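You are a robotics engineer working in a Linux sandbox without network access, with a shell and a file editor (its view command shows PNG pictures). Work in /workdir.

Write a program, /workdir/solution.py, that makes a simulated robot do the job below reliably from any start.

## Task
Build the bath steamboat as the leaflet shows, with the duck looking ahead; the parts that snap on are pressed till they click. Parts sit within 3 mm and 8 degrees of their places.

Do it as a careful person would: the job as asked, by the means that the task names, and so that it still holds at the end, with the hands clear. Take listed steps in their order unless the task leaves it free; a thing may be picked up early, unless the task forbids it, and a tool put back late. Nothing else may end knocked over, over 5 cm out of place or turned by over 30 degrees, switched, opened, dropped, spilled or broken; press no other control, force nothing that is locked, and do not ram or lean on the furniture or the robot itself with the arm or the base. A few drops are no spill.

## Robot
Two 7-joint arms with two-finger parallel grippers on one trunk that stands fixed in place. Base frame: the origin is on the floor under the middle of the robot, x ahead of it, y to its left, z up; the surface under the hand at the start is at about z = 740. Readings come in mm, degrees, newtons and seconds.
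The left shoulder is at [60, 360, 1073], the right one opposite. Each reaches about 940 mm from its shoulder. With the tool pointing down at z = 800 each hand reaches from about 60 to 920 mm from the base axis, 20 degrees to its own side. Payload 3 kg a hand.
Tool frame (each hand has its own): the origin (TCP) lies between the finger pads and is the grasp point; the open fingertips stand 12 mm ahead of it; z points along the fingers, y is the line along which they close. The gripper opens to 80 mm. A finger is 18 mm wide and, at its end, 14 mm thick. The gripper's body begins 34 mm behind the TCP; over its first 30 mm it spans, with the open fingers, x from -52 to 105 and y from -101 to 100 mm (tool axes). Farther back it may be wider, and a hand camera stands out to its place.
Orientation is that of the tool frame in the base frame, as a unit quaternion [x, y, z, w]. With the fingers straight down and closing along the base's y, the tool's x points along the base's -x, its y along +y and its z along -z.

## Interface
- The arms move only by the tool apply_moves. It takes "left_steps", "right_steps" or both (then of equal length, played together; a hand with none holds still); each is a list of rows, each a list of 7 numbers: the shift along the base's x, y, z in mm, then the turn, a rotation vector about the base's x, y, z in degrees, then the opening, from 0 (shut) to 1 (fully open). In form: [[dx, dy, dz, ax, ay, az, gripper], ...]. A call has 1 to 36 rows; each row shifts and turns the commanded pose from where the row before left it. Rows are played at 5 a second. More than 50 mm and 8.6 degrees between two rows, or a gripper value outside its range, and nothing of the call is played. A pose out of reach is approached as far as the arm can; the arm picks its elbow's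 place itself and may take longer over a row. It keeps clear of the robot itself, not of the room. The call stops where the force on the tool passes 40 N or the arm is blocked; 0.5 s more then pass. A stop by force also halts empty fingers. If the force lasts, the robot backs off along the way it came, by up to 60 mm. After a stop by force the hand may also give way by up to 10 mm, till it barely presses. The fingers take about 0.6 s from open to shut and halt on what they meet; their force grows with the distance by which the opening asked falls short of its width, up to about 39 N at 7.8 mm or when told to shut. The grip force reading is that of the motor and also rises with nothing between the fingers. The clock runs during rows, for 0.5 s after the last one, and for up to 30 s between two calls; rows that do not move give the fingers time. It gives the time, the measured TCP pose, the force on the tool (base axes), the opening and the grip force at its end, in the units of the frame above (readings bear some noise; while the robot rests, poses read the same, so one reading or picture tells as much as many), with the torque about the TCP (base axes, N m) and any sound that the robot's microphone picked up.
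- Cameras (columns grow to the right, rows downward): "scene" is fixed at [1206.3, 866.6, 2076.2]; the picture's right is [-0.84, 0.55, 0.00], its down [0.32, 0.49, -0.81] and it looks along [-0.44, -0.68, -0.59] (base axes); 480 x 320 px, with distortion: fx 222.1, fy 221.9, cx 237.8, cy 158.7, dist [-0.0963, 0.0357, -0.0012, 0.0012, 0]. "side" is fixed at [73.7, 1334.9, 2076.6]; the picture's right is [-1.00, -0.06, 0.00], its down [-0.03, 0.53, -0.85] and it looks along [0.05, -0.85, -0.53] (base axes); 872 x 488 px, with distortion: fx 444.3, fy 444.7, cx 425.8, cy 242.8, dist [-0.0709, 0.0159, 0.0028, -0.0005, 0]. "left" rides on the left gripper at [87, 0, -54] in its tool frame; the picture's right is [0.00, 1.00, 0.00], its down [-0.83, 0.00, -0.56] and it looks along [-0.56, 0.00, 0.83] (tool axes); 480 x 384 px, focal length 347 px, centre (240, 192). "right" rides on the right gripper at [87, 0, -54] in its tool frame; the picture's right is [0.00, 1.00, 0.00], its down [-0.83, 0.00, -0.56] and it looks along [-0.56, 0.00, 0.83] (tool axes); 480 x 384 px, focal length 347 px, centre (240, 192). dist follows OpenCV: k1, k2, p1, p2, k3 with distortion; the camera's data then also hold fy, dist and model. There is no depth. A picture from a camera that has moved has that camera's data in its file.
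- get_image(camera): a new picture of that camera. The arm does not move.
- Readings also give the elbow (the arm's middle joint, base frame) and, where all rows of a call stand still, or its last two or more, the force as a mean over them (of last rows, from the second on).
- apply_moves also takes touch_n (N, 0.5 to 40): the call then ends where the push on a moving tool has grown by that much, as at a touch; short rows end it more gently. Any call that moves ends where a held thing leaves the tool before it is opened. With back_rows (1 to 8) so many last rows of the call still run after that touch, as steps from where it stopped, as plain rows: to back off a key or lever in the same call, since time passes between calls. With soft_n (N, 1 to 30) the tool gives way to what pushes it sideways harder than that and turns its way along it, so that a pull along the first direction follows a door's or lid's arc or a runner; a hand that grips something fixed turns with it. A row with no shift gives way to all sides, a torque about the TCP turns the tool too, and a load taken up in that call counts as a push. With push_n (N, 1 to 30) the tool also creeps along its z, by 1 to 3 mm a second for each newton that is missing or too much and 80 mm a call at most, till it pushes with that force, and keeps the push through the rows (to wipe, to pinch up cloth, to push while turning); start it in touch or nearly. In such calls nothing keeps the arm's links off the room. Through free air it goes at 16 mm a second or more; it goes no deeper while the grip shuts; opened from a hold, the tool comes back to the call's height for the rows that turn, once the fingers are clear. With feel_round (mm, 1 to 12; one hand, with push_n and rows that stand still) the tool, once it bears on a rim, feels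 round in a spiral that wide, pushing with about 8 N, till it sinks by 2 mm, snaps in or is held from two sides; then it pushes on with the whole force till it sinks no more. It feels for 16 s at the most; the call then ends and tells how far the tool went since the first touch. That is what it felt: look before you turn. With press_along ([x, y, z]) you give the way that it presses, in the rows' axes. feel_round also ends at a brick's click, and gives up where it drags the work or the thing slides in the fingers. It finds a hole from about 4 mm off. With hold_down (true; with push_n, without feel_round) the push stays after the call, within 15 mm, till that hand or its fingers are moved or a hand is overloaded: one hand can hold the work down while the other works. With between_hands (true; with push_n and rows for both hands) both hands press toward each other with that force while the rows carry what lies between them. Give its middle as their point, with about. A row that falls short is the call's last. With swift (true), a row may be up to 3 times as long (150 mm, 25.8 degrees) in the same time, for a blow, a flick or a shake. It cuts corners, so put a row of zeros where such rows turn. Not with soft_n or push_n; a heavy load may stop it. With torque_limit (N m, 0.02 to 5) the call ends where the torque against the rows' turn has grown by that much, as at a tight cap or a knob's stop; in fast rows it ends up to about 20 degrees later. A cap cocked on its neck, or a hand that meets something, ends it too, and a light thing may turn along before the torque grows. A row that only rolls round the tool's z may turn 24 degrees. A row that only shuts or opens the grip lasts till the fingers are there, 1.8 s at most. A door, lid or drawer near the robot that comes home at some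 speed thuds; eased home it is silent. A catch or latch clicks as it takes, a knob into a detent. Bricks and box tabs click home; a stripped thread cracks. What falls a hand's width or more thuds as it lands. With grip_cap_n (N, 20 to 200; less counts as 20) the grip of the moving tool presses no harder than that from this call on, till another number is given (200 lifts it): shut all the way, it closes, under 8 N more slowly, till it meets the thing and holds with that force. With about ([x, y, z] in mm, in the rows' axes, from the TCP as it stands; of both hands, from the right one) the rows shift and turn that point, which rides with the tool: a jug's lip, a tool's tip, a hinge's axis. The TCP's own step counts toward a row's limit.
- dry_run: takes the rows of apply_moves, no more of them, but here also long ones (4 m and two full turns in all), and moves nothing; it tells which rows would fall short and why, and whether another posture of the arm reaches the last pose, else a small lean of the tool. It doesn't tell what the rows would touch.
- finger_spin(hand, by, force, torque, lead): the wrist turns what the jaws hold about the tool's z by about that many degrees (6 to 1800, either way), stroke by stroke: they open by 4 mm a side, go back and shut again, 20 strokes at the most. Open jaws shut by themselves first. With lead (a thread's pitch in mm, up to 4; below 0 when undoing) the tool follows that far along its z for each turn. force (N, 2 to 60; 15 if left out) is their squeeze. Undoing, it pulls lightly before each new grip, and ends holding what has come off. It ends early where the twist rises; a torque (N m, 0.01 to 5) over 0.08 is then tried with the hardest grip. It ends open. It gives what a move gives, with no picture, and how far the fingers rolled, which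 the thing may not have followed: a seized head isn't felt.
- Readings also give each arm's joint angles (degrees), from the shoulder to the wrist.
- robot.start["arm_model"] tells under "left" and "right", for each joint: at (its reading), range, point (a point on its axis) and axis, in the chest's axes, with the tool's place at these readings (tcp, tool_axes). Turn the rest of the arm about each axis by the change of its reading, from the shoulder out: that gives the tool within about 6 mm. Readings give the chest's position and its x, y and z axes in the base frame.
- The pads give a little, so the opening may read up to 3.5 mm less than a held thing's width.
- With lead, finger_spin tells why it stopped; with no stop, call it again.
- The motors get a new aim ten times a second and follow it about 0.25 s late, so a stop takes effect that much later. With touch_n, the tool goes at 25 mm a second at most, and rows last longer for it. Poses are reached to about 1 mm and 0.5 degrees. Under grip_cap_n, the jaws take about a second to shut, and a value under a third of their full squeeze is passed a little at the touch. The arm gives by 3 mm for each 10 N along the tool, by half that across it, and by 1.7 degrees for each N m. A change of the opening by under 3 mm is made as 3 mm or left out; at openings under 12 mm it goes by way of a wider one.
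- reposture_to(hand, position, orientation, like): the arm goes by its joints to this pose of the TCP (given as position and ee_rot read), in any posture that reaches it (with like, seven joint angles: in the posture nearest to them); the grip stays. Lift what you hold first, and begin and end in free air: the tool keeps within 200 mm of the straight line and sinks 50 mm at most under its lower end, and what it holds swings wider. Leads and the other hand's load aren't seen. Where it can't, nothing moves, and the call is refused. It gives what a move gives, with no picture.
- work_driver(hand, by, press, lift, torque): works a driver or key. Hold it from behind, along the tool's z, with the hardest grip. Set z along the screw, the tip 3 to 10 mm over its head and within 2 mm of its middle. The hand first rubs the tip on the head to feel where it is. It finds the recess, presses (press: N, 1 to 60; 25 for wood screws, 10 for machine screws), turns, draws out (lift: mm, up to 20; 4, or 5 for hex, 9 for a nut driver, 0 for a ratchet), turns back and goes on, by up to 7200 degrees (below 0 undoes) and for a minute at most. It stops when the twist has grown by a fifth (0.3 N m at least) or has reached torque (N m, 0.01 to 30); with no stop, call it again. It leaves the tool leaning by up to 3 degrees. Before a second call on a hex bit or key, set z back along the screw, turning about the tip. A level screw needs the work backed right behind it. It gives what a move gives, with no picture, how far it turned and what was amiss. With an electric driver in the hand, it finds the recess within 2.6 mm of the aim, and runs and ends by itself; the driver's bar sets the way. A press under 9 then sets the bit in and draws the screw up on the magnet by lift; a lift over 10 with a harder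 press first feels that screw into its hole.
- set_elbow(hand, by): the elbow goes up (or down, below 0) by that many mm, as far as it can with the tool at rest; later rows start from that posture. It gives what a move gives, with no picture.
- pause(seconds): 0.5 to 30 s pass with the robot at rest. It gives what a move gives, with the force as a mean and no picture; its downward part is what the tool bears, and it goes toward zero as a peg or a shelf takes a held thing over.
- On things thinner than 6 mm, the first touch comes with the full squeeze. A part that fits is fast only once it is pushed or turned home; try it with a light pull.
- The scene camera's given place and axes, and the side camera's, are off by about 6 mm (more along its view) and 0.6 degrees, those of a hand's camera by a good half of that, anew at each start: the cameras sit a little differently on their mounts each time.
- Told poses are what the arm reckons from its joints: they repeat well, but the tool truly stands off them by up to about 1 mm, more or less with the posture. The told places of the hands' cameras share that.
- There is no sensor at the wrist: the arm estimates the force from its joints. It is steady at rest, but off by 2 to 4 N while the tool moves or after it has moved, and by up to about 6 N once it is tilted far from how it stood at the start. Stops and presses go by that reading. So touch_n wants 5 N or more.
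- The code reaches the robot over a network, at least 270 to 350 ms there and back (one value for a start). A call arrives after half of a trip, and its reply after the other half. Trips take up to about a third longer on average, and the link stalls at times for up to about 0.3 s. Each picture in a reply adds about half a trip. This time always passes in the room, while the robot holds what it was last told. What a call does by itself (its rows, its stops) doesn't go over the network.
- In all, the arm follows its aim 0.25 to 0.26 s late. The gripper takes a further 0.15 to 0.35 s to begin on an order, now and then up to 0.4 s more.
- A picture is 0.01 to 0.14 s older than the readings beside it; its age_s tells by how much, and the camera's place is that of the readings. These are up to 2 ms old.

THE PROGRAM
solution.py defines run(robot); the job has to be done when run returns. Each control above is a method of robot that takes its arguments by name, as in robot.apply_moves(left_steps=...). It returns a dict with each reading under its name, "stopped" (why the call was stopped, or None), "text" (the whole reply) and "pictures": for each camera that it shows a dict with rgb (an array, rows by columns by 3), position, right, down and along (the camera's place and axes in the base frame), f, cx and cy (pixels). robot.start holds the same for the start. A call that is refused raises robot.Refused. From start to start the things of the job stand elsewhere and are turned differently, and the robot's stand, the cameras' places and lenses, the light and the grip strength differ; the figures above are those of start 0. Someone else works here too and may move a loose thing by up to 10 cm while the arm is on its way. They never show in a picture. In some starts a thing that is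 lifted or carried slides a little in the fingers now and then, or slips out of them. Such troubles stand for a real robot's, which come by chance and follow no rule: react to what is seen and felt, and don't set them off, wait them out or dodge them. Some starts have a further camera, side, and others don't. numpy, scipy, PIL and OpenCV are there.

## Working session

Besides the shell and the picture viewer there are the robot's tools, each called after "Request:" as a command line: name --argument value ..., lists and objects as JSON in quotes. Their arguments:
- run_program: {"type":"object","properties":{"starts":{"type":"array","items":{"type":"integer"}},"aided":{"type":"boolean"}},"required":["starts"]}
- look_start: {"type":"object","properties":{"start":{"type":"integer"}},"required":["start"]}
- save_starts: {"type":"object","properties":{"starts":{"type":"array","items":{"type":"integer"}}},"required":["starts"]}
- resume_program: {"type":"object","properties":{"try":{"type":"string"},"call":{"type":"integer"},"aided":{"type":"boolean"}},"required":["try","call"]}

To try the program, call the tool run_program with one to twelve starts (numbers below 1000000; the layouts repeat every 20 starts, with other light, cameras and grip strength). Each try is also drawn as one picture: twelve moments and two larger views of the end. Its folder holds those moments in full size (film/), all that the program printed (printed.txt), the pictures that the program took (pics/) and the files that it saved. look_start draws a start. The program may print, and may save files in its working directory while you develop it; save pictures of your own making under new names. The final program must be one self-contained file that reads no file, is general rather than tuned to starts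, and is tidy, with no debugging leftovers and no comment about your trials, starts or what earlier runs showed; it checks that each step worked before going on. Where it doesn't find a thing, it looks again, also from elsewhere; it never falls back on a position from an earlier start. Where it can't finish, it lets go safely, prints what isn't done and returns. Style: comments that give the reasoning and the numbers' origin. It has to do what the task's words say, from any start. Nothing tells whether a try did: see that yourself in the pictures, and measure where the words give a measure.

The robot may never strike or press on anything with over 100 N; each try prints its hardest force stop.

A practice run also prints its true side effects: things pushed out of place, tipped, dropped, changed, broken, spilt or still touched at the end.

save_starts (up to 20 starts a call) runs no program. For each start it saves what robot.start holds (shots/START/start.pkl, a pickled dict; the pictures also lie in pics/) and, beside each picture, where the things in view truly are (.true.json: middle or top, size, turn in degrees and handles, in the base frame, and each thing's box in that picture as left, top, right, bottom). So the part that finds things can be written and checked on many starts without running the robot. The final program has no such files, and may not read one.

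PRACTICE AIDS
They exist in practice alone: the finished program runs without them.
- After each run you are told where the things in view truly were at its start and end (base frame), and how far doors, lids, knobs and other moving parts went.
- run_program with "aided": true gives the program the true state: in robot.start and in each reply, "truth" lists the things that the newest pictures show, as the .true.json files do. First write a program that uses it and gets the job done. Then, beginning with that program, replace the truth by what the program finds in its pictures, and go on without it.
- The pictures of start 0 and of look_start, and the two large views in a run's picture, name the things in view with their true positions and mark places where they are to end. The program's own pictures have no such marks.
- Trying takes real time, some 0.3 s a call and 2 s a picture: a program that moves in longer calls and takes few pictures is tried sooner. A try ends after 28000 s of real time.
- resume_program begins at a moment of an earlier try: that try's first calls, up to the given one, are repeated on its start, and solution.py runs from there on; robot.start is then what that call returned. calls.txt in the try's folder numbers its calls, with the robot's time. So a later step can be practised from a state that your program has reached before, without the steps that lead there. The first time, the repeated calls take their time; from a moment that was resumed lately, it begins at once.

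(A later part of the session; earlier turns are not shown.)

```bash
cd /workdir && cat src/g_job.py
```

```text
# ======================================================================================
# The job
# ======================================================================================

TOUCH = 8.0                   # N that count as a touch; the reading is off by up to 4 N in motion
NUDGE = 13.0                  # N that bring a part over the chamfer of its seat
PRESS = 32.0                  # N; push fits take up to about 25, and the robot stops by itself at 40
GIVE = 0.55                   # mm by which the aim has to run ahead of the tool for each N of push
SNAP = 1.2                    # a part that snaps on rests this far above its seat till it is pressed
CRAMPED = 8.0                 # a part that costs more than this to take is first stroked to a better place


class Job(Scene):

    def __init__(self, robot):
        super().__init__(robot)
        self.failed = collections.defaultdict(list)          # for each part, the legs that have gone wrong
        self.lay = {}                                        # for each part, how it lay when it was last taken

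    def planner_for(self, arm, *goals):
        """A planner for the part that this arm holds."""
        T = pose(arm.tool[:3, 3], self.lay[arm.part][:3, :3])
        return Planner(self.room(), self.arms, arm.part, T, *goals or [[T]])

    # ---- Taking and leaving ----

    def approach(self, arm, goal, within=2.5):
        """The last stretch to a grip, in a straight line and ready to stop at a touch."""
        before = goal @ shift(z=-14)
        arm.must(arm.go(before, step=12, touch_n=TOUCH + 4))
        arm.settle(before)
        arm.go(goal, step=3, touch_n=TOUCH, rest=1)
        log('approach', difference(arm.tool, goal))
        if gap(arm.tool, goal)[0] > within:
            raise Trouble('the fingers meet something on their way to the part')

    def close(self, arm, part, grip, T):
        """Shuts the fingers on a part that is at T. If they catch it otherwise than planned, they let go at once."""
        opening = arm.opening
        arm.set_opening(0)
        width = arm.read('grip_width')
        log('close', width, grip.width)
        if not max(grip.width - 4.5, 0.6 * grip.width) < width < grip.width + 3:
            self.let_go(arm, opening)
            raise Trouble(f'the fingers have closed to {width:.0f} mm, not on the {part.name}')
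        # Closing brings the part to the middle and squares it, but does not move it along the pads.
        off = (inv(T @ grip.start) @ arm.tool)[:3, 3] * (X + Z)
        arm.part, arm.grip = part, as_grips(grip)[0]
        arm.grip.pose = grip.pose @ shift(*off)
        self.places.pop(part, None)

    def let_go(self, arm, opening, back=BACK):
        arm.part = None
        arm.set_opening(opening)
        slowly = arm.tool @ shift(z=-12)
        arm.must(arm.play([*line(arm.tool, slowly, 4), *line(slowly, arm.tool @ shift(z=-back), 15)], rest=1))

    def make_room(self, part, must):
        """Strokes a part to a better place or, if it must be moved, to any other. Gives whether there was a way to."""
        self.inspect(part)
        strokes = Strokes(self.room(part), self.arms, part, self.places[part])
        arm, stroke = strokes.arm, strokes.best(0.2) or (strokes.best(-1) if must else None)
        log('stroke', part, stroke and np.r_[stroke[:2], stroke[2][:3, 3], stroke[3][:3, 3] - stroke[2][:3, 3], angle_between(stroke[2][:3, 2], -Z), stroke.drags])
        if stroke is None:
            return False
        _, arm.opening, start, end, drags = stroke
        way = (end - start)[:3, 3]
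        self.fly(arm, start @ shift(z=-BACK))
        self.approach(arm, start, within=10)
        pressed = shift(z=-6 * GIVE * drags) @ arm.tool
        self.lose(part, apply(self.places[part], part.middle) + way / 2)
        arm.play([pressed, *line(pressed, shift(*way) @ pressed, 4)], touch_n=2 * TOUCH)
        clear = shift(*6 * Z - 3 * unit(way)) @ arm.tool
        arm.must(arm.play([clear, *line(clear, clear @ shift(z=-BACK), 15)]))
        self.find(part)
        return True

    def plan_pick(self, part, goals):
        for strokes_left in range(4, -1, -1):
            planner = Planner(self.room(part), self.arms, part, self.places[part], *goals())
            leg = planner.first_leg(self.failed[part])
            log('plan', part, leg, self.places[part])
            # A stack may roll anywhere when it is stroked, so even a poor grip on it is tried first.
            easy = leg.arm and (planner.taking < CRAMPED or part in STACKS and not self.failed[part])
            if easy or part is HULL or not strokes_left or not self.make_room(part, must=leg.arm is None):
                break
        if leg.arm is None:
            self.lose(part)
            raise Trouble(f'no way is seen to take the {part.name}')
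        return leg

    def pick(self, part, goals):
        """Takes a part from where it lies. Gives the leg that this begins."""
        def cost_now():
            coming = as_grips(leg.grip)
            coming.pose, coming.width = coming.start, coming.span
            return self.room(part).costs([arm], self.places[part][None], coming).min()

        # The plan is made anew till a look from just above the grip bears it out.
        for _ in range(6):
            leg = self.plan_pick(part, goals)
            arm = leg.arm
            planned, hover = cost_now(), self.places[part] @ leg.grip.start @ shift(z=-BACK)
            arm.opening = min(leg.grip.span + 30, WIDEST)
            self.fly(arm, hover)
            if self.track(part, arm.look()):
                goal = self.places[part] @ leg.grip.start
                if cost_now() < planned + 1.5 and max(gap(goal @ shift(z=-BACK), hover)) < 15:
                    break
        else:
            raise Trouble(f'the {part.name} does not stay where it is seen')
        arm.set_opening(self.room(part).finger_costs(goal[None], np.array([leg.grip.span]))[1][0])
        arm.must(arm.go(goal @ shift(z=-BACK)))
        # From here on the part may get pushed; if the grip fails, it is looked for anew and taken otherwise.
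        T = self.lay[part] = self.places[part]
        self.failed[part].append(leg)
        self.lose(part)
        self.approach(arm, goal)
        self.close(arm, part, leg.grip, T)
        self.failed[part].pop()
        # The part still lies on the same side, so one view tells where it has been pushed, and whether it has squared.
        view, twist = arm.look(), gap(leg.grip.start, leg.grip.pose)[1]
        squared, pushed = view.tool @ inv(arm.grip.pose), 0.7 + twist / 10
        guesses = [nudge(squared, share * difference(T, squared)) for share in (0, 0.5, 1)[:1 + 2 * (twist > 3)]]
        arm.grip.pose = self.in_hand(arm, view, guesses, [pushed, pushed, 0.2, 0.4, 0.4, 2 * pushed], np.eye(4))[1]
        slowly = shift(z=15) @ arm.tool
        arm.must(arm.play([*line(arm.tool, slowly, 4), *line(slowly, shift(z=40) @ arm.tool, 12)], rest=1))
        self.follow_held(arm, arm.look())
        return leg

    def hand_over(self, giver, planner, grip):
        """Passes the held part to the other hand, which takes it with this grip. Gives that hand's arm."""
        part, taker = giver.part, self.other(giver)
        self.fly(giver, planner.meeting(giver, giver.grip.pose, grip.pose) @ giver.grip.pose)
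        first = giver.look()
        self.follow_held(giver, first)
        T = giver.tool @ inv(giver.grip.pose)
        taker.opening = min(grip.width + 2 * HAND_GAP + 20, WIDEST)
        self.fly(taker, T @ grip.pose @ shift(z=-BACK - 100))
        for back in (BACK, 28):
            taker.must(taker.go(T @ grip.pose @ shift(z=-back), step=20, rest=1))
            view = taker.look()
            T, edges = fit(part, T, [view, first], near(T, [3, 3, 3, 4, 4, 4]), CLOSE, first.screens)
            log('hand', part, T, giver.tool @ inv(giver.grip.pose), edges, 0, view=view, others=first.screens)
            if back == BACK:
                taker.set_opening(grip.width + 2 * HAND_GAP)
            elif edges[0] < 0.4:
                raise Trouble(f'the {part.name} does not sit in the fingers as it was taken')
        self.approach(taker, T @ grip.pose)
        self.close(taker, part, grip, T)
        self.let_go(giver, giver.grip.width + 2 * HAND_GAP, BACK + 100)
        self.park(giver)
        view = taker.look()
        T = view.tool @ inv(taker.grip.pose)
        taker.grip.pose = self.in_hand(taker, view, [T], [0.5, 0.5, 0.5, 2, 1, 2], view.tool)[1]
        return taker

    def put_down(self, arm, T):
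        """Lays the held part down at T, by touch."""
        part = arm.part
        self.fly(arm, shift(z=45) @ T @ arm.grip.pose)
        self.follow_held(arm, arm.look())
        goal = T @ arm.grip.pose
        if not arm.go(shift(z=10) @ goal, step=10, touch_n=TOUCH + 4):
            arm.settle(shift(z=10) @ goal)
            arm.go(shift(z=-1.5) @ goal, step=2, touch_n=6, rest=1)
        T = arm.tool @ inv(arm.grip.pose)
        log('put', part, difference(arm.tool, goal))
        opening = self.room().finger_costs(arm.tool[None], np.array([arm.grip.width]))[1][0]
        self.set_boat(T) if part is HULL else self.set_loose(part, T, [])
        self.let_go(arm, opening)
        self.track(part, arm.look())

    # ---- Putting a part on ----

    def seat_seen(self, part, view):
        """Where a part belongs, going by the boat and more closely by the part that it goes onto."""
        if not self.follow_boat(view):
            self.seek(HULL, [view])
            raise Trouble('the boat is not where it was')
        host = STEPS[part].host
        T = self.places[host]
        if host is not HULL:
            T, _ = fit(host, T, [view], near(T, [0.7, 0.7, 0.2, 0.2, 0.2, 1.5]), CLOSE[2:], self.screens(host))
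            log('host', host, T, self.places[host], _, 0, view=view, others=self.screens(host))
        return T @ inv(host.seat) @ part.seat

    def clicks_missing(self):
        """How many of the built parts that snap on are not clicked home: a pop tells that one has sprung off."""
        return sum(STEPS[part].snaps for part in self.built) - self.link.heard['snap'] + self.link.heard['pop']

    def line_up(self, arm, seat, height, aside=(0, 0)):
        """Looks at the held part and its seat, and brings it to so high above going in. Gives the seat's pose."""
        part, view = arm.part, arm.look()
        self.follow_held(arm, view)
        if part is MAST:
            self.follow_flag(arm, view)
        seat = part.twin_near(self.seat_seen(part, view), seat)
        goal = seat @ arm.grip.pose
        if np.isinf(self.room().finger_costs(shift(z=3) @ goal[None], np.array([arm.grip.width]))[0][0]):
            raise Trouble(f'the {part.name} has slid too far in the fingers')
        over = shift(z=STEPS[part].depth + height) @ goal @ shift(*aside)
        arm.must(arm.go(over, step=8, touch_n=TOUCH + 4))
        arm.settle(over, within=0.5)
        return seat

    def put_on(self, arm, seat):
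        """Brings the held part to its seat and, if it is one that snaps, presses it home."""
        part, step = arm.part, STEPS[arm.part]
        self.fly(arm, shift(z=step.depth + 35) @ seat @ arm.grip.pose)
        seat = self.line_up(arm, seat, 12)
        snaps_before = self.link.heard['snap']
        # A part that comes down on a rim is lifted and tried again, then a little aside: first along
        # the tool's x, since that is the camera's depth and the fingers do not centre the part that way.
        for aside in [(0, 0), (0, 0), (1.5, 0), (-1.5, 0), (3, 0), (0, 1.2), (0, -1.2), (-3, 0)]:
            seat = self.line_up(arm, seat, 3, aside)
            if self.push_in(arm, seat) or self.link.heard['snap'] > snaps_before:
                break
            lift = (seat @ arm.grip.pose)[2, 3] + step.depth + 12 - arm.tool[2, 3]
            arm.must(arm.go(shift(z=lift) @ arm.tool, step=4, rest=1))
        else:
            raise Trouble(f'the {part.name} does not go in')
        opening = self.room().finger_costs(shift(z=1) @ arm.tool[None], np.array([arm.grip.width]))[1][0]
        self.set_loose(part, seat, [])
        if step.snaps and self.link.heard['snap'] > snaps_before:
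            self.built.append(part)
        self.let_go(arm, opening)
        self.check_seated(part, arm.look())

    def face_ahead(self, arm, seat):
        """Lets go of the part on its post, sees which way it looks, takes it again and turns it true."""
        part, grip, T = arm.part, arm.grip, shift(z=SNAP) @ seat
        grip.start = grip.pose
        self.lose(part, T[:3, 3])
        self.let_go(arm, grip.width + 3 * HAND_GAP)
        view, others = arm.look(), self.screens(part)
        seen, edges = max((fit(part, T @ turn(Z, yaw), [view], near(T, [2, 2, 2, 2, 2, 15]), CLOSE, others)
                           for yaw in (0, -15, 15)), key=lambda found: found[1][0])
        log('facing', part, seen, T, edges, 0, view=view, others=others)
        if edges[0] < 0.45:
            raise Trouble(f'the {part.name} is not seen on its post')
        yaw = heading((inv(T) @ seen)[:3, 0])
        turned = T @ turn(Z, yaw * (abs(yaw) > 3))           # the view itself is good to about 2 degrees
        self.approach(arm, turned @ grip.pose)
        self.close(arm, part, grip, turned)
        arm.must(arm.go(T @ arm.grip.pose, rest=1))

    def push_in(self, arm, seat):
        """Lowers the held part to its seat and pushes as hard as it needs. Gives whether it has gone in."""
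        step, level = STEPS[arm.part], (seat @ arm.grip.pose)[2, 3]

        def left():
            return arm.tool[2, 3] - level

        def force():
            if self.clicks_missing() < 0 or not step.snaps and left() < 2.5:
                return -np.inf
            # A jam that gives way under the full force would slam the part home from afar.
            return np.interp(left(), [2.5, 5], [PRESS, NUDGE]) if step.snaps else NUDGE
        arm.go(shift(z=-left() - step.snaps) @ arm.tool, step=2, touch_n=TOUCH if step.snaps else 6, rest=1)
        log('peck', arm.part, round(left(), 1), arm.read('wrist_force'))
        # Unless held by flat faces, a part may have turned between the pads; once it has clicked, it turns no more.
        if arm.part is DUCK or arm.part is WINDER and arm.grip.width > HOLDS[WINDER][0].width:
            arm.bear_down(lambda: NUDGE, level + step.depth / 2)
            if left() < step.depth / 2 and not self.clicks_missing():
                self.face_ahead(arm, seat)
        arm.bear_down(force, level - 6)
        log('press', arm.part, round(left(), 1), arm.read('wrist_force'), left() < 3 + SNAP * step.snaps, self.clicks_missing())
        return left() < max(3 + SNAP * step.snaps, 0.4 * step.depth)

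    def check_seated(self, part, view):
        """Counts a part as built if it has clicked or is seen in its seat, else takes it for loose."""
        def sits(within, turned, doubt):
            """Along its line of sight, a view leaves the part's place in doubt by so many mm."""
            T, edges = fit(part, seat, views, near(seat, [2, 2, 2, 3, 3, 8]), CLOSE, self.screens(part))
            log('seated', part, T, seat, edges, 0, view=views[0], others=self.screens(part))
            off, sight = T[:3, 3] - seat[:3, 3], unit(T[:3, 3] - view.camera[:3, 3])
            off -= sight * np.clip(off @ sight, -doubt, doubt)
            self.set_loose(part, T, views) if edges.max() > 0.45 else self.lose(part, seat[:3, 3])
            angle = angle_between(T[:3, 2], seat[:3, 2]) if part.round else gap(T, seat)[1]
            return part in self.places and np.linalg.norm(off) < within and angle < turned

        self.follow_boat(view)
        views, seat = [view], part.twin_near(self.places[HULL] @ part.seat, self.places[part])
        if not sits(2, 5, doubt=6) and part not in self.built:
            self.places[part] = seat
            views += self.look_at([view.arm], apply(seat, part.middle), 190, ACROSS, heading(view.camera[:3, 2]))
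            if not sits(2.8 + 2 * STEPS[part].snaps, 7, doubt=2):
                raise Trouble(f'the {part.name} does not sit right')
        self.built += [part] * (part not in self.built)
        self.set_boat(self.places[HULL])

    def press_top(self, part):
        """Presses on top of a part that is on the boat, with the fingertips."""
        room, T = self.room(part), self.places[part]
        top = apply(T, [*HOLDS[part][0].point[:2], part.corners[:, 2].max()])
        tools = np.array([shift(*top + 15 * Z) @ turn(Z, yaw) @ DOWN for yaw in range(0, 360, 15)])
        # The tips are set 8 mm apart, so that they bear on the walls of the open wheelhouse.
        costs = room.palm_costs(tools) + room.finger_costs(tools, np.full(len(tools), 4))[0]
        costs = [costs + room.arm_costs(arm, tools) for arm in self.arms]
        if np.isfinite(costs).any():
            which, k = np.unravel_index(np.argmin(costs), np.shape(costs))
            arm, above = self.arms[which], tools[k] @ shift(z=-BACK)
            arm.opening = 8
            self.fly(arm, above)
            self.approach(arm, tools[k])
            arm.go(shift(z=-16) @ arm.tool, step=2, touch_n=TOUCH, rest=1)
            arm.bear_down(lambda: PRESS if self.clicks_missing() > 0 else -np.inf, arm.tool[2, 3] - 6)
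            log('top', part, difference(arm.tool, tools[k]), self.clicks_missing())
            arm.must(arm.go(above, step=10, rest=1))

    def mend(self):
        """While a click is missing, presses the boat's topmost parts, and with them those that they stand on."""
        snapped = [part for part in self.built if STEPS[part].snaps]
        for part in snapped[::-1]:
            if self.clicks_missing() > 0 and all(STEPS[other].host is not part for other in snapped):
                self.check_boat()
                self.press_top(part)
        if self.clicks_missing() > 0:
            if not self.link.heard['pop']:           # then it is the newest part, which is taken off and put on anew
                self.lose(self.built.pop())
                self.set_boat(self.places[HULL])
            raise Trouble('a part on the boat has not clicked home')

    # ---- The whole ----

    def bring(self, part, goals):
        """Takes a part to one of the goals, with as many changes of grip as that needs."""
        for _ in range(6):
            if part not in self.places:
                self.find(part)
            first = self.pick(part, goals)
            arm, grip = first.arm, first.grip
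            for _ in range(3):
                planner = self.planner_for(arm, *goals())
                leg = planner.held_leg(arm, grip)
                log('plan', part, leg, arm.tool @ inv(arm.grip.pose))
                if leg.kind != 'hand':
                    break
                arm, grip = self.hand_over(arm, planner, leg.goal), leg.goal
            if leg.kind != 'home' and first.kind != 'table':
                self.failed[part].append(first)
            if leg.kind == 'home':
                return self.put_down(arm, shift(z=1) @ leg.goal) if part is HULL else self.put_on(arm, leg.goal)
            if leg.kind != 'table':
                raise Trouble(f'the {part.name} is held awkwardly')
            self.put_down(arm, leg.goal)
        raise Trouble(f'no good grip on the {part.name} is found')

    def free_hands(self):
        """Draws the hands out of whatever they are at, and lays down what they hold."""
        self.link.call('pause', seconds=1)
        for arm in self.arms:
            if arm.has_lost_part:
                self.lose(arm.part, arm.tool[:3, 3])
                arm.part = None
        for arm in self.arms:
            other = self.other(arm)
            beside_other = gap(arm.tool, other.tool)[0] < 150
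            if (other.part or not arm.part) and (beside_other or self.room().clearance(arm.tool[None])[0] < 0):
                width = arm.read('grip_width')
                self.let_go(arm, width + 2 * HAND_GAP * (arm.opening < width - 2), BACK + 100 * beside_other)
        for arm in self.arms:
            if arm.part:
                arm.must(arm.go(shift(z=30) @ arm.tool, step=6, rest=1))
                self.put_down(arm, self.planner_for(arm).aside(arm))

    def insist(self, step, *arguments, tries=8):
        """Tries a step till it works. After a mishap the hands are freed and the boat is looked at anew."""
        for attempt in range(tries):
            try:
                if attempt and self.table:
                    self.free_hands()
                    self.check_boat()
                return step(*arguments)
            except (Trouble, ValueError, LookupError, cv2.error) as trouble:      # a freak picture may upset the sums
                print(f'Mishap: {trouble}.')
                log('TROUBLE', str(trouble) if isinstance(trouble, Trouble) else print(traceback.format_exc()[-700:]))
        raise Trouble(f'{tries} tries have failed')

    def check_boat(self):
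        if HULL not in self.places:
            self.places[HULL] = shift(*self.lost[HULL][:2], TABLE)
            self.find(HULL)
        for view in self.look_at(self.arms, apply(self.places[HULL], HULL.middle), 280, FROM_ABOVE):
            self.track(HULL, view)

    def berth(self):
        """Moves the hull to where it is easier to work on, if that is worth the risk."""
        room = self.room(HULL)
        spots, costs, stay = berths(room, self.arms, self.places)
        if Planner(room, self.arms, HULL, self.places[HULL], spots, costs).first_leg(self.failed[HULL]).cost < stay:
            self.bring(HULL, lambda: (spots, costs))

    def sort_stacks(self):
        """The stacks are alike, so the easier one goes first; it may be in the way of the hand that takes the other."""
        first, second = (Planner(self.room(part), self.arms, part, self.places[part], [part.seat]).taking_costs().min()
                         for part in STACKS)
        if second < first:
            for known in (self.places, self.sights):
                known.update(zip(STACKS, [known[part] for part in STACKS[::-1]]))

    def add(self, part):
        if part not in self.built:
            if part is STACKS[0] and all(stack in self.places for stack in STACKS):
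                self.sort_stacks()
            self.bring(part, lambda: (self.places[HULL] @ part.seat @ part.twins,))
        self.mend()

    def recheck(self, part):
        """Looks once more at a part that only lies in its seat, and puts it back if it has been knocked."""
        if part in self.built:
            for view in self.look_at(self.arms, apply(self.places[part], part.middle), 190, FROM_ASIDE):
                self.built.remove(part)
                self.check_seated(part, view)
        self.add(part)

    def build(self):
        self.insist(self.open_eyes, tries=3)
        log('state', self)
        self.insist(self.berth)
        for part in STEPS:
            log('state', self)
            self.insist(self.add, part)
        for part in (WHEEL, MAST):
            log('state', self)
            self.insist(self.recheck, part)

    def withdraw(self):
        self.free_hands()
        for arm in self.arms:
            self.park(arm)


def run(robot):
    job = Job(robot)
    try:
        job.build()
        print('The boat is built.')
    except Trouble as trouble:
        left = [part.name for part in STEPS if part not in job.built]
        print(f'Giving up: {trouble}. Not done:', ', '.join(left) or 'pressing home a part that has sprung off')
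    try:
        job.insist(job.withdraw, tries=3)
    except Trouble:
        print('The hands could not be drawn clear.')
```

```bash
cd /workdir && cat src/e_plan.py
```

```text
# ======================================================================================
# Planning: which arm takes a part how, and where it puts it. Choices are ranked by costs
# that stand for risk: 0 is comfortable, 3 is about as risky as one more regrasp.
# ======================================================================================

REGRASP = 3.0
BACK = 62.0                   # from this far back along the tool's z, the camera has the grasp point in mid-picture
HAND_GAP = 5.0                # between an open finger and a part that is handed over

# Where on the pad (x, z) the part is met. Near the floor only the pad's lowest corner gets down to it.
ON_PAD = np.array([(0, z) for z in (-4, 0, 3, 5.5, 7.5, 9, 10)]
                  + [(side * x, z) for side in BOTH
                     for x, zs in ((3, (2, 5.5, 8)), (5, (5.5, 7.5, 9)), (6.5, (7, 9.5))) for z in zs])

# A grip: the tool's pose in the part's frame and the width between the pads, the same two before the
# fingers close, a cost, and the number of the aim, which grips share if they differ only in the place on the pad.
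GRIP = [('pose', 'd', (4, 4)), ('width', 'd'), ('start', 'd', (4, 4)), ('span', 'd'), ('cost', 'd'), ('aim', 'i')]
# kind 'home' or 'table': the goal is the part's pose. Kind 'hand': the goal is the other hand's grip.
Leg = collections.namedtuple('Leg', 'cost arm grip kind goal', defaults=[None] * 4)
Stroke = collections.namedtuple('Stroke', 'cost opening start end drags')


def as_grips(*grips):
    """An array that holds copies of these grips."""
    return np.rec.array([tuple(grip) for grip in grips], dtype=GRIP)


def excess(value, unit_of_cost):
    return (np.maximum(value, 0) / unit_of_cost) ** 2


def closing_lines(hold, up):
    """The lines along which the fingers can close on a hold, as (line, twist).

    One line is made level for the way the part lies now, since near the floor a slant would keep one finger
    too high. Where there is no room for it, the hand may come twisted and turn the part as it closes."""
    if hold.across is None:
        lines = [turn(Z, angle)[:3, 0] for angle in range(0, 180, 15)]
        level = unit(np.cross(up, Z)) if abs(up[2]) < 0.9 else None
    else:
        lines = [hold.across]
        level = unit(hold.across - up * (up @ hold.across)) if abs(up @ hold.across) < 0.4 else None
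    most = -1 if level is None else min(hold.twist, 40 if hold.width < 20 else 13)
    twists = [twist for twist in (0, -6, 6, -13, 13, -25, 25, -40, 40) if abs(twist) <= most]
    return [(side * across, twist) for side in BOTH for across, twist in
            [*zip(lines, itertools.repeat(0)), *zip(itertools.repeat(level), twists)]]


def grips_for(part, up):
    """All grips on a part that lies with this side up (in its own frame)."""
    pitches = np.array([turn(Y, pitch) for pitch in np.arange(0, 360, 7.5)])
    margin = np.minimum(9 - abs(ON_PAD[:, 0]), 12 - ON_PAD[:, 1])
    grips, count = [], itertools.count()
    for hold in HOLDS[part]:
        backs = np.array([shift(-x, 0, -z - hold.lead) for x, z in ON_PAD])
        for across, twist in closing_lines(hold, up):
            side = unit(np.cross(across, X if abs(across[2]) > 0.5 else -Z))
            twisted = shift(*hold.point) @ turn(up, twist) @ inv(shift(*hold.point))
            skew = np.radians(abs(twist)) + (0 if hold.across is None else np.arccos(min(abs(across @ hold.across), 1)))
            widest = hold.width / np.cos(skew) + 21 * np.tan(skew) + 1.6
            for aim in pose(hold.point, np.c_[side, across, np.cross(side, across)]) @ pitches:
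                if twist and aim[:3, 2] @ up > -0.6:
                    continue
                x, y, z = (apply(inv(twisted @ aim), part.skin(2.5)) - backs[:, None, :3, 3]).transpose(2, 0, 1)
                spans = 2 * (abs(y) * ((abs(y) < widest / 2 + 35) & (z < 13) & (abs(x) < 10.5))).max(1)
                at_palm = ((z < -43) | (z < -31) & (abs(x) < 23)).any(1)
                costs = hold.cost + bool(twist) + excess(np.degrees(skew), 22) + excess(8 - margin, 4)
                number = next(count)
                for k in np.flatnonzero((spans < widest) & ~at_palm):
                    grip, span = aim @ backs[k], max(spans[k] - 0.8, hold.width)
                    grips.append((grip, hold.width, twisted @ grip, span, costs[k], number))
    return np.rec.array(grips, dtype=GRIP)


class Room:
    """What stands on the table, as maps of heights with ever wider margins round the things."""
    MARGINS = (1.5, 3, 6, 12)
    GAPS = {2: 1.2, 4: 0.3, 7: 0}                   # between an open finger and the part, with their costs

    def __init__(self, table, things):
        self.table, heights = table, table.heights.copy()
        for shape, T in things:
            raise_heights(heights, shape, T)
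        self.heights, standing = heights, np.where(heights > table.ground, heights, 0)
        self.free = COARSE.distance_to(COARSE.taken_from(cv2.dilate(standing, FINE.disc(2))) > 0)
        grown = [cv2.dilate(standing, FINE.disc(margin)) + min(margin, 3) * 0.7 for margin in self.MARGINS]
        self.maps = np.maximum(table.ground + 0.3, grown).astype('f')
        self.wide = cv2.dilate(COARSE.taken_from(self.maps[-1]), COARSE.disc(40))

    def headroom(self, tools, cloud, maps, openings=None):
        """For each map and each of the tool's poses: how far the cloud's lowest point is above the map."""
        result = np.zeros((len(maps), len(tools)))
        for first in range(0, len(tools), 500):
            some = slice(first, first + 500)
            points = np.repeat(cloud[None].astype('f'), len(tools[some]), axis=0)
            if openings is not None:
                points[..., 1] += np.where(cloud[:, 1] < 0, -0.5, 0.5) * openings[some, None]
            points = points @ tools[some, :3, :3].transpose(0, 2, 1).astype('f') + tools[some, None, :3, 3].astype('f')
            at = np.ravel_multi_index(FINE.index(points), FINE.size)
            result[:, some] = [(points[..., 2] - heights.take(at)).min(1) for heights in maps]
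        return result

    def clearance(self, tools, load=np.zeros((0, 3))):
        """How far the hand and its load are above all that stands within 50 mm of them."""
        points = np.vstack([HAND_CLOUD, load]) @ tools[:, :3, :3].transpose(0, 2, 1) + tools[:, None, :3, 3]
        return (points[..., 2] - np.maximum(self.wide[COARSE.index(points)], TABLE)).min(1)

    def finger_costs(self, tools, widths):
        """The cost of having the fingers round a part at these poses, and the best opening to come and go with."""
        costs, worst = [], np.zeros(len(tools))
        for gap_, cost in self.GAPS.items():
            ok = np.isfinite(worst) & (widths + 2 * gap_ <= WIDEST)
            tight = self.headroom(tools[ok], FINGER_CLOUD, self.maps, widths[ok] + 2 * gap_) < 0
            worst[~ok] = np.inf
            worst[ok] = np.maximum(worst[ok], np.select(tight, [np.inf, 2, 0.5, 0.1]))
            costs.append(worst + cost)
        return np.min(costs, axis=0), widths + 2 * np.array(list(self.GAPS))[np.argmin(costs, axis=0)]

    def palm_costs(self, tools):
        """The cost of having the rest of the hand at these poses and on the way there."""
        tight = [self.headroom(tools @ shift(z=-back), PALM.skin(10), self.maps[2:]) < 3 for back in (0, BACK / 2)]
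        return np.select(np.any(tight, axis=0), [np.inf, 0.7])

    def arm_costs(self, arm, tools):
        """The cost of reaching these poses: the arm is soft when nearly straight (elbow at 27 degrees)."""
        costs = np.full(len(tools), np.inf)
        near_enough = np.linalg.norm(tools[:, :3, 3] - 200 * tools[:, :3, 2] - arm.chain.shoulder, axis=1) < 830
        if near_enough.any():
            joints, miss = arm.chain.solve(tools[near_enough])
            wrist = arm.chain.forward(joints)[2][:, 4]
            spare = np.array([arm.chain.room(joints), joints[:, 3] - 27, wrist[:, 2] - self.wide[COARSE.index(wrist)]])
            cost = excess(np.subtract([[25], [45], [110]], spare), np.array([[10], [20], [20]])).sum(0)
            possible = (miss < 1) & (spare > [[6], [9], [75]]).all(0)
            costs[near_enough] = np.where(possible, cost + excess(25 - joints[:, 5], 20), np.inf)
        return costs

    def costs(self, arms, places, grips):
        """The cost of holding a part, for each arm, each place of the part and each grip."""
        costs = np.full((len(arms), len(places), len(grips)), np.inf)
        # The fingers close along a fairly level line and point more or less down.
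        upward = np.einsum('pi,gij->jpg', places[:, 2, :3], grips.pose[:, :3, :3])
        place, grip = np.nonzero((abs(upward[1]) < 0.35) & (upward[2] < -0.08))
        tools = places[place] @ grips.pose[grip]
        _, some, same = np.unique(np.c_[place, grips.aim[grip]], axis=0, return_index=True, return_inverse=True)
        reach = np.array([self.arm_costs(arm, tools[some])[same.ravel()] for arm in arms])
        cost = np.where(np.isfinite(reach).any(0), excess(angle_between(tools[:, :3, 2], -Z), 45), np.inf)
        ok = np.isfinite(cost)
        cost[ok] += self.finger_costs(tools[ok], grips.width[grip[ok]])[0]
        ok = np.isfinite(cost)
        cost[ok] += self.palm_costs(tools[ok])
        costs[:, place, grip] = reach + cost
        return costs

    def spots(self, shoulder, count=4):
        """Places on the table or a tray with much room round them, within easy reach."""
        places = COARSE.points(0)
        places[..., 2] = COARSE.taken_from(self.table.ground)
        score = (excess(100 - self.free, 25) + excess(100 - self.table.inland, 20)
                 + excess(np.linalg.norm((places - shoulder)[..., :2], axis=2) - 600, 70))
        score[(self.free < 30) | (self.table.inland < 45)] = np.inf
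        found = []
        while len(found) < count and np.isfinite(score.min()):
            found.append(places.reshape(-1, 3)[score.argmin()])
            score[np.linalg.norm(places - found[-1], axis=2) < 80] = np.inf
        return found


FINGER_CLOUD = np.vstack([(Shape(finger_solids(0)[:3]).skin(4) + 0.01 * Y) * [1, side, 1] for side in BOTH])
HAND_CLOUD = np.vstack([PALM.skin(20), fingers(WIDEST).corners, fingers(0).corners])


def thinned(costs, grips, most, each=3):
    """The numbers of the cheapest grips, no more than `each` for one aim."""
    taken, order = collections.Counter(), []
    for k in np.argsort(costs)[:np.isfinite(costs).sum()]:
        taken[grips.aim[k]] += 1
        if taken[grips.aim[k]] <= each:
            order.append(k)
    return np.array(order[:most], int)


def laid(part, rests, spots):
    """The poses of a part that is 1 mm short of lying on these spots, with these sides up, at twelve headings."""
    poses = []
    for rest, spot, yaw in itertools.product(rests, spots, range(0, 360, 30)):
        T = turn(Z, yaw) @ rest @ shift(*-part.middle)
        poses.append(shift(*spot) @ shift(z=1 - apply(T, part.corners)[:, 2].min()) @ T)
    return np.reshape(poses, (-1, 4, 4))


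@functools.lru_cache(None)
def swept_fingers(width):
    """The room that the fingers need to open from a grip and draw back."""
    inner = np.array([[1, 0, 1]])
    return Shape([(colour, np.vstack([points, points * inner + np.sign(points * Y) * width / 2]))
                  for colour, points in finger_solids(width + 2 * HAND_GAP)], spacing=100)


def clash_costs(givers, takers):
    """For each pair of grips on one part: the cost of having both hands there at once."""
    costs = np.full((len(takers), len(givers)), np.inf)
    palm = PALM.skin(14)[PALM.skin(14)[:, 2] > -140]
    for k, giver in enumerate(givers):
        for j, place in enumerate(inv(giver.pose) @ takers.pose):
            apart = np.degrees(np.arccos(np.clip(place[2, 2], -1, 1)))
            if 78 < apart < 168:                      # in a V, so that both hands can keep above the table
                own, tips = swept_fingers(giver.width), apply(place, swept_fingers(takers.width[j]).skin(4))
                fine = own.depths(tips).min()
                if fine > 2:
                    body = apply(place, palm)
                    rough = min(PALM.depths(np.vstack([tips, body])).min(), own.depths(body).min())
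                    if rough > 7:
                        costs[j, k] = excess(6 - fine, 3) + excess(20 - rough, 9) + excess(apart - 150, 15)
    return costs


class Planner:
    """Finds the legs by which a part gets to one of the goals, which have the given costs."""

    def __init__(self, room, arms, part, T, goals, goal_costs=0.0):
        self.room, self.arms, self.part, self.start = room, arms, part, T
        self.goals, self.goal_costs = np.array(goals), np.reshape(goal_costs, (-1, 1))
        self.grips = grips_for(part, T[2, :3])
        self.plain = self.grips[(self.grips.pose == self.grips.start).all((1, 2))]
        # A part is put down on the side that it lies on or on another, but only the boxy ones stay put on any side.
        boxy, self.rests = part.usual == 1, []
        for k in range(part is MAST, len(part.rests) if boxy else part.usual):
            alike = part.ups[k] @ T[2, :3]
            as_it_lies = alike.max() > 0.8 and not boxy
            self.rests.append(pose(axes=T[:3, :3]) if as_it_lies else part.rests[k] @ part.twins[alike.argmax()])
        self.known_places = {}

    def turning_costs(self):
        """For each grip: the cost if the closing fingers turn the part against a rim or a neighbour, and shove that."""
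        turns = self.grips.start @ np.linalg.inv(self.grips.pose)
        turns, which = np.unique(turns.round(3) + 0.0, axis=0, return_inverse=True)
        poses = self.start @ np.array([np.eye(4), *turns])
        above = self.room.headroom(poses, self.part.skin(3), [self.room.heights])[0]
        swing = self.part.radius * np.radians(np.linalg.norm(rotvec(turns), axis=1))
        return (excess(swing, 5) * (above[1:] < max(min(above[0], 0), -2) - 1.5))[which.ravel()]

    def taking_costs(self):
        """For each arm and grip: the cost of taking the part where it lies."""
        coming = self.grips.copy()
        coming.pose, coming.width = coming.start, coming.span
        return self.room.costs(self.arms, self.start[None], coming)[:, 0] + self.grips.cost + self.turning_costs()

    def first_leg(self, failed=()):
        """The best way to go on from where the part lies. `failed` lists legs that did not work."""
        costs = self.taking_costs()
        for leg in failed:
            alike = (self.grips.start[:, :3, :3] * leg.grip.start[:3, :3]).sum((1, 2)) > 2.9
            costs[self.arms.index(leg.arm), alike] += REGRASP / 2
        self.taking = costs.min()
        # Besides the grips that are best to take, those are tried that also leave the fingers room at the goal.
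        ranks = costs.min(0)
        ok = np.isfinite(ranks)
        ranks[ok] += self.room.finger_costs(self.goals[0] @ self.grips.pose[ok], self.grips.width[ok])[0]
        some = np.union1d(thinned(costs.min(0), self.grips, 250), thinned(ranks, self.grips, 100, each=1))
< truncated lines 262-276 >
...vel()
                if np.isfinite(costs).any():
                    return places[costs.argmin()]
        raise Trouble(f'there is no room to lay the {self.part.name} down')

    def best(self, grips, so_far):
        # Each way has a toll, and costs so much more at the least.
        ways = [(0, 0, 'home', self.homing), (REGRASP, 1, 'hand', self.handing)]
        ways += [(self.toll(k), 1 + 3 * REGRASP * twice, 'table', functools.partial(self.laying, k, twice))
                 for twice in (False, True) for k in range(len(self.rests))]
        leg = Leg(np.inf)
        for toll, least, kind, way in ways:
            some = so_far.min(0) + toll + max(least, REGRASP * (kind == 'table' and leg.kind == 'hand')) < leg.cost
            if some.any():
                goals, costs = way(grips[some])
                costs = costs + so_far[:, None, some] + toll
                if costs.min(initial=np.inf) < leg.cost:
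                    arm, goal, grip = np.unravel_index(costs.argmin(), costs.shape)
                    leg = Leg(costs.min(), self.arms[arm], grips[some][grip], kind, goals[goal])
        return leg

    # Each of the three ways gives its goals, and the costs to the end for each arm, goal and grip.

    def homing(self, grips):
        # A leaning hand swerves when it presses, since the arm is softer along the tool than across it.
        lean = angle_between(np.einsum('pij,gj->pgi', self.goals[:, :3, :3], grips.pose[:, :3, 2]), -Z)
        presses = self.part in STEPS and STEPS[self.part].snaps
        # A part that only lies in its seat may drop the last millimetre.
        costs = self.room.costs(self.arms, shift(z=0 if presses else 1.2) @ self.goals, grips)
        return self.goals, costs + self.goal_costs + excess(lean, 12 if presses else 25)

    def takers(self):
        """Good grips for the last leg, and their costs for each arm."""
        grips = self.plain[angle_between(self.plain.pose[:, :3, 2] @ self.goals[0, :3, :3].T, -Z) < 10]
        any_heading = self.part in STACKS                    # so that one of them is sure to suit
        costs = grips.cost + (np.zeros((2, 1)) if any_heading else self.homing(grips)[1].min(1))
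        some = thinned(costs.min(0) + angle_between(grips.pose[:, :3, 2], -Z) / 20, grips, 100, each=2)
        return grips[some], costs[:, some]

    def handing(self, grips):
        takers, costs = self.takers
        return takers, clash_costs(grips, takers) + costs[::-1, :, None]

    def toll(self, rest):
        return REGRASP * (1.3 if rest < self.part.usual else 3)

    def places(self, rest, twice):
        """Poses in which the part can be put down in the rest of this number, and the costs from there on.

        With `twice`, it is to be put down once more after that."""
        shoulder = min((arm.chain.shoulder for arm in self.arms), key=lambda at: np.linalg.norm(at - self.start[:3, 3]))
        # The spot where it lies is left out, so that a plan that does not come true is not made over and over.
        spots = [spot for spot in self.room.spots(shoulder) if np.linalg.norm((spot - self.start[:3, 3])[:2]) > 40]
        places = laid(self.part, [self.rests[rest]], spots)
        lying = shift(z=-1) @ places
        taking = self.room.costs(self.arms, lying[:12:4], self.plain).min((0, 1), initial=np.inf) + self.plain.cost
        if twice:
            grips = self.plain[thinned(taking, self.plain, 200, each=2)]
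            onward = np.min([self.toll(k) + self.laying(k, False, grips)[1].min(1, initial=np.inf)
                             for k in range(len(self.rests))], axis=0)
        else:
            grips = self.plain[thinned(taking, self.plain, 80)]
            onward = self.homing(grips)[1].min(1)
            if onward.min(initial=np.inf) > REGRASP:
                onward = np.minimum(onward, REGRASP + self.handing(grips)[1].min(1, initial=np.inf))
        costs = self.room.costs(self.arms, lying, grips) + (onward + grips.cost)[:, None]
        return places, costs.min((0, 2), initial=np.inf)

    def laying(self, rest, twice, grips):
        if (rest, twice) not in self.known_places:
            self.known_places[rest, twice] = self.places(rest, twice)
        places, onward = self.known_places[rest, twice]
        ok = np.isfinite(onward)
        return places[ok], self.room.costs(self.arms, places[ok], grips) + onward[ok, None]

    def meeting(self, giver, giving, taking):
        """Where and how to hold the part out to the other hand: both hands lean apart like a V,
        low over a clear piece of table, so that a part that slips has not far to fall."""
        taker = self.arms[self.arms[0] is giver]
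        up, apart = unit(-giving[:3, 2] - taking[:3, 2]), unit(taking[:3, 2] - giving[:3, 2])
        apart *= np.sign(giver.chain.shoulder[1])
        level = inv(pose((giving[:3, 3] + taking[:3, 3]) / 2, np.c_[np.cross(apart, up), apart, up]))
        turns = np.array([turn(Z, yaw) @ turn(Y, lean) @ turn(X, bias) @ level
                          for yaw in (-40, -20, 0, 20, 40) for lean in (0, -25) for bias in (-15, 0, 15)])
        spots = box(range(600, 800, 60), range(-240, 241, 60), (80, 120, 170)) + TABLE * Z
        at = COARSE.index(spots)
        safety = (excess(120 - self.room.table.inland[at], 25) + excess(50 - self.room.free[at], 50)
                  + (spots[:, 2] - TABLE) / 80)
        poses = np.array([shift(*spot) @ turns for spot in spots]).reshape(-1, 4, 4)
        costs = np.repeat(safety, len(turns))
        for arm, grip in ((giver, giving), (taker, taking)):
            for back in (0, BACK + 40):
                ok = np.isfinite(costs)
                tools = poses[ok] @ grip @ shift(z=-back)
                costs[ok] += self.room.arm_costs(arm, tools) / 2
                low = self.room.headroom(tools, HAND_CLOUD, self.room.maps[3:])[0]
                costs[ok] += np.where(low > 15, excess(35 - low, 25), np.inf)
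        if np.isinf(costs.min()):
            raise Trouble('there is no room to hand the part over')
        return poses[costs.argmin()]


def free_runs(tools, openings, ways, points, grow):
    """How far each tool goes along its way till a fingertip, grown by so much, meets each of the points."""
    local = np.float32((points - tools[:, None, :3, 3]) @ tools[:, :3, :3])
    rates = np.float32(ways[:, None] @ tools[:, :3, :3] + 1e-9)
    runs = np.full(local.shape[:2], np.inf)
    for side in BOTH:
        crossings = (local - np.float32(openings[:, None, None] / 2 * side * Y)) / rates
        faces = np.array([[-8.8 - grow, -grow * side, -50], [8.8 + grow, (14.5 + grow) * side, 12 + grow]], 'f')
        crossings = crossings - faces[:, None, None] / rates
        enter, leave = crossings.min(0).max(2), crossings.max(0).min(2)
        runs = np.where(enter < leave, np.minimum(runs, enter), runs)
    return runs


class Strokes:
    """Strokes of the fingertips that take a part to where it has more room and is in easier reach.

    They push it from behind or, since that needs less reach, drag it along by pressing on its top."""
    dice = np.random.default_rng(0)

    def __init__(self, room, arms, part, T):
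        self.room, self.skin = room, apply(T, part.skin(max(3, part.radius / 8)))
        self.middle = self.skin.mean(0)
        self.arm = min(arms, key=lambda arm: np.linalg.norm(self.middle - arm.chain.shoulder))
        self.tops = np.zeros(FINE.size, 'f')
        raise_heights(self.tops, part, T)
        # A part that is dragged on a tray may take the tray along, which must not stray by 50 mm.
        self.longest_drag = 30 - room.table.strayed if (room.table.ground[FINE.index(self.skin)] > TABLE).any() else 45
        self.ridges = self.skin[self.skin[:, 2] > cv2.dilate(self.tops, FINE.disc(3))[FINE.index(self.skin)] - 0.7]
        # The hand's turns, with odds by how easily the arm gets to the part's near end in them.
        near_end = self.skin[np.linalg.norm(self.skin - self.arm.chain.shoulder, axis=1).argmin()] + 8 * Z
        self.turns = np.array([shift(*near_end) @ turn(Z, yaw) @ turn(Y, pitch) @ turn(X, roll) @ DOWN
                               for yaw in range(0, 360, 10) for pitch in range(-48, 49, 8) for roll in (-10, 0, 10)])
        self.odds = 1 / (1 + room.arm_costs(self.arm, self.turns))

    def best(self, least_gain):
        """The best of many strokes that are drawn at random, or None."""
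        found = []
        for _ in range(24 * self.odds.any()):
            if len(found) < 200:
                found += self.drawn(1000, least_gain, drags=False)
                found += self.drawn(250, least_gain, drags=True) if self.longest_drag > 15 else []
        log('strokes', len(found), sum(stroke.drags for stroke in found))
        return min(found, key=lambda stroke: stroke.cost, default=None)

    def drawn(self, count, least_gain, drags):
        """Those of so many random strokes that can be made and are of use."""
        room, skin, dice = self.room, self.skin, self.dice
        tools = dice.choice(self.turns, count, p=self.odds / self.odds.sum())
        openings = dice.choice([4, 4, 40, WIDEST], count)
        ways = unit(dice.normal(size=(count, 3)) * (X + Y))
        far, sideways = dice.uniform(15, self.longest_drag if drags else 90, count), np.cross(Z, ways)
        # The middle of one fingertip's lowest edge is put on the part.
        touch = dice.choice(self.ridges if drags else skin, count)
        if not drags:
            touch += dice.normal(size=(count, 3)) * (5, 5, 0)
        tips = np.c_[-8.8 * np.sign(tools[:, 2, 0].round(3)), dice.choice(BOTH, count) * (openings / 2 + 7),
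                     np.full(count, 12)]
        tools[:, :3, 3] = touch - np.einsum('kij,kj->ki', tools[:, :3, :3], tips)

        def moved(by):
            result = tools.copy()
            result[:, :3, 3] += np.clip(by, -200, 200)[:, None] * ways
            return result

        def headroom(*runs, over=room.maps[1]):
            return np.min([room.headroom(moved(run), FINGER_CLOUD, [over], openings)[0] for run in runs], axis=0)

        if drags:
            first = np.zeros(count)
            good = (headroom(*np.linspace(0, far, 4)) > 1) & (headroom(first, over=self.tops) > -1)
        else:
            # A push begins just behind the part, and keeps as low as it can all the way.
            tools[:, 2, 3] -= headroom(0 * far) + 5
            tools = moved(free_runs(tools, openings, ways, skin, 2 if np.ptp(skin[:, 2]) < 25 else 12).min(1) - 2)
            tools[:, 2, 3] -= headroom(*np.linspace(0, far + 25, 9)) - 0.7
            runs = free_runs(tools, openings, ways, skin, -1.5)
            first, touch = runs.min(1), skin[runs.argmin(1)]
            good = (first > 2) & (first < 20)
            # A push on both sides of the part's middle acts in line with it.
            aside = np.ma.array(sideways @ (skin - self.middle).T, mask=~(runs < first[:, None] + 1.5))
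            lever = np.ma.clip(np.zeros(count), aside.min(1), aside.max(1)).filled(0)
            touch += sideways * (lever - (sideways * (touch - self.middle)).sum(1))[:, None]
        gains = np.full(count, -np.inf)
        gains[good] = np.min([self.gains((touch + off * sideways)[good], (ways * far[:, None])[good], drags)
                              for off in (-2.5, 2.5)], axis=0)
        good = gains > least_gain
        ends = tools[good], moved(first + far)[good]
        costs = excess(angle_between(tools[:, :3, 2], -Z), 70) + first / 20 + far / 100 - gains * (0.4 if drags else 1)
        costs = costs[good] + np.max([room.palm_costs(end) + room.arm_costs(self.arm, end) / 4 for end in ends], axis=0)
        return [Stroke(*stroke, drags) for stroke in zip(costs, openings[good], *ends) if np.isfinite(stroke[0])]

    def gains(self, touches, shifts, drags):
        """What is gained if these points of the part are taken along by so much.

        The part slides and turns as if its friction acted 18 mm from its middle (points are complex numbers
        here). It slips off a pushing finger once it has turned by 45 degrees."""
        flat = np.array([1, 1j, 0])
        skin, lever, step = (self.skin - self.middle) @ flat, (touches - self.middle) @ flat, shifts @ flat / 12
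        middle, angle, blocked = np.full(len(step), self.middle @ flat), np.zeros(len(step)), []
        for k in range(13):
            points = middle[:, None] + np.exp(1j * angle)[:, None] * skin
            points = np.dstack([points.real, points.imag])
            blocked.append((self.room.heights[FINE.index(points)] > self.skin[:, 2] + 2.5).mean(1))
            if k == 0:
                before = self.trouble(points)
            arm, step = lever * np.exp(1j * angle), step * (drags | (abs(angle) < np.pi / 4))
            turned = (step * arm.conj()).imag / (18 ** 2 + abs(arm) ** 2)
            middle, angle = middle + step - 1j * turned * arm, angle + turned
        return np.where(np.max(blocked, axis=0) > blocked[0] + 0.04, -np.inf, before - self.trouble(points))

    def trouble(self, points):
        """The cost of lying at these points: near other things, near the table's edge, or far from the arm."""
        at, reach = COARSE.index(points), np.linalg.norm(points.mean(1) - self.arm.chain.shoulder[:2], axis=1)
        return (excess(25 - self.room.free[at], 8).mean(1) + excess(100 - self.room.table.inland[at].min(1), 35)
                + excess(reach - 740, 50))


def berths(room, arms, places):
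    """Places for the hull with their costs, the best first; and the cost of the place where it is.

    Each seat should be in easy reach of the arm that is nearer to its part. The boat grows 170 mm
    tall, so it should keep a hand's half width from the parts that go on late."""
    hull = places[HULL]
    poses = np.array([hull] + [shift(x, y, TABLE) @ turn(Z, yaw) for yaw in range(0, 360, 15)
                               for x in range(540, 800, 20) for y in range(-240, 241, 20)])
    outline = COARSE.index(HULL.skin(15) @ poses[:, :3, :3].transpose(0, 2, 1) + poses[:, None, :3, 3])
    free, inland = room.free[outline].min(1), room.table.inland[outline].min(1)
    costs = excess(35 - free, 12) + excess(70 - inland, 20)
    for part in filter(places.__contains__, STEPS):
        lies = apply(places[part], part.middle)
        shoulder = min((arm.chain.shoulder for arm in arms), key=lambda at: np.linalg.norm(at - lies))
        seats = (poses @ part.seat)[:, :2, 3]
        costs += excess(np.linalg.norm(seats - shoulder[:2], axis=1) - 660, 120)
        along, beside = np.einsum('pi,pij->jp', lies[:2] - poses[:, :2, 3], poses[:, :2, :2])
        costs += excess(110 - np.hypot(np.maximum(abs(along) - 110, 0), np.maximum(abs(beside) - 40, 0)), 40)
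    stay, costs = costs[0], np.where((free > 12) & (inland > 30), costs, np.inf)
    best = np.argsort(costs)[:40]
    return poses[best], costs[best], stay
```

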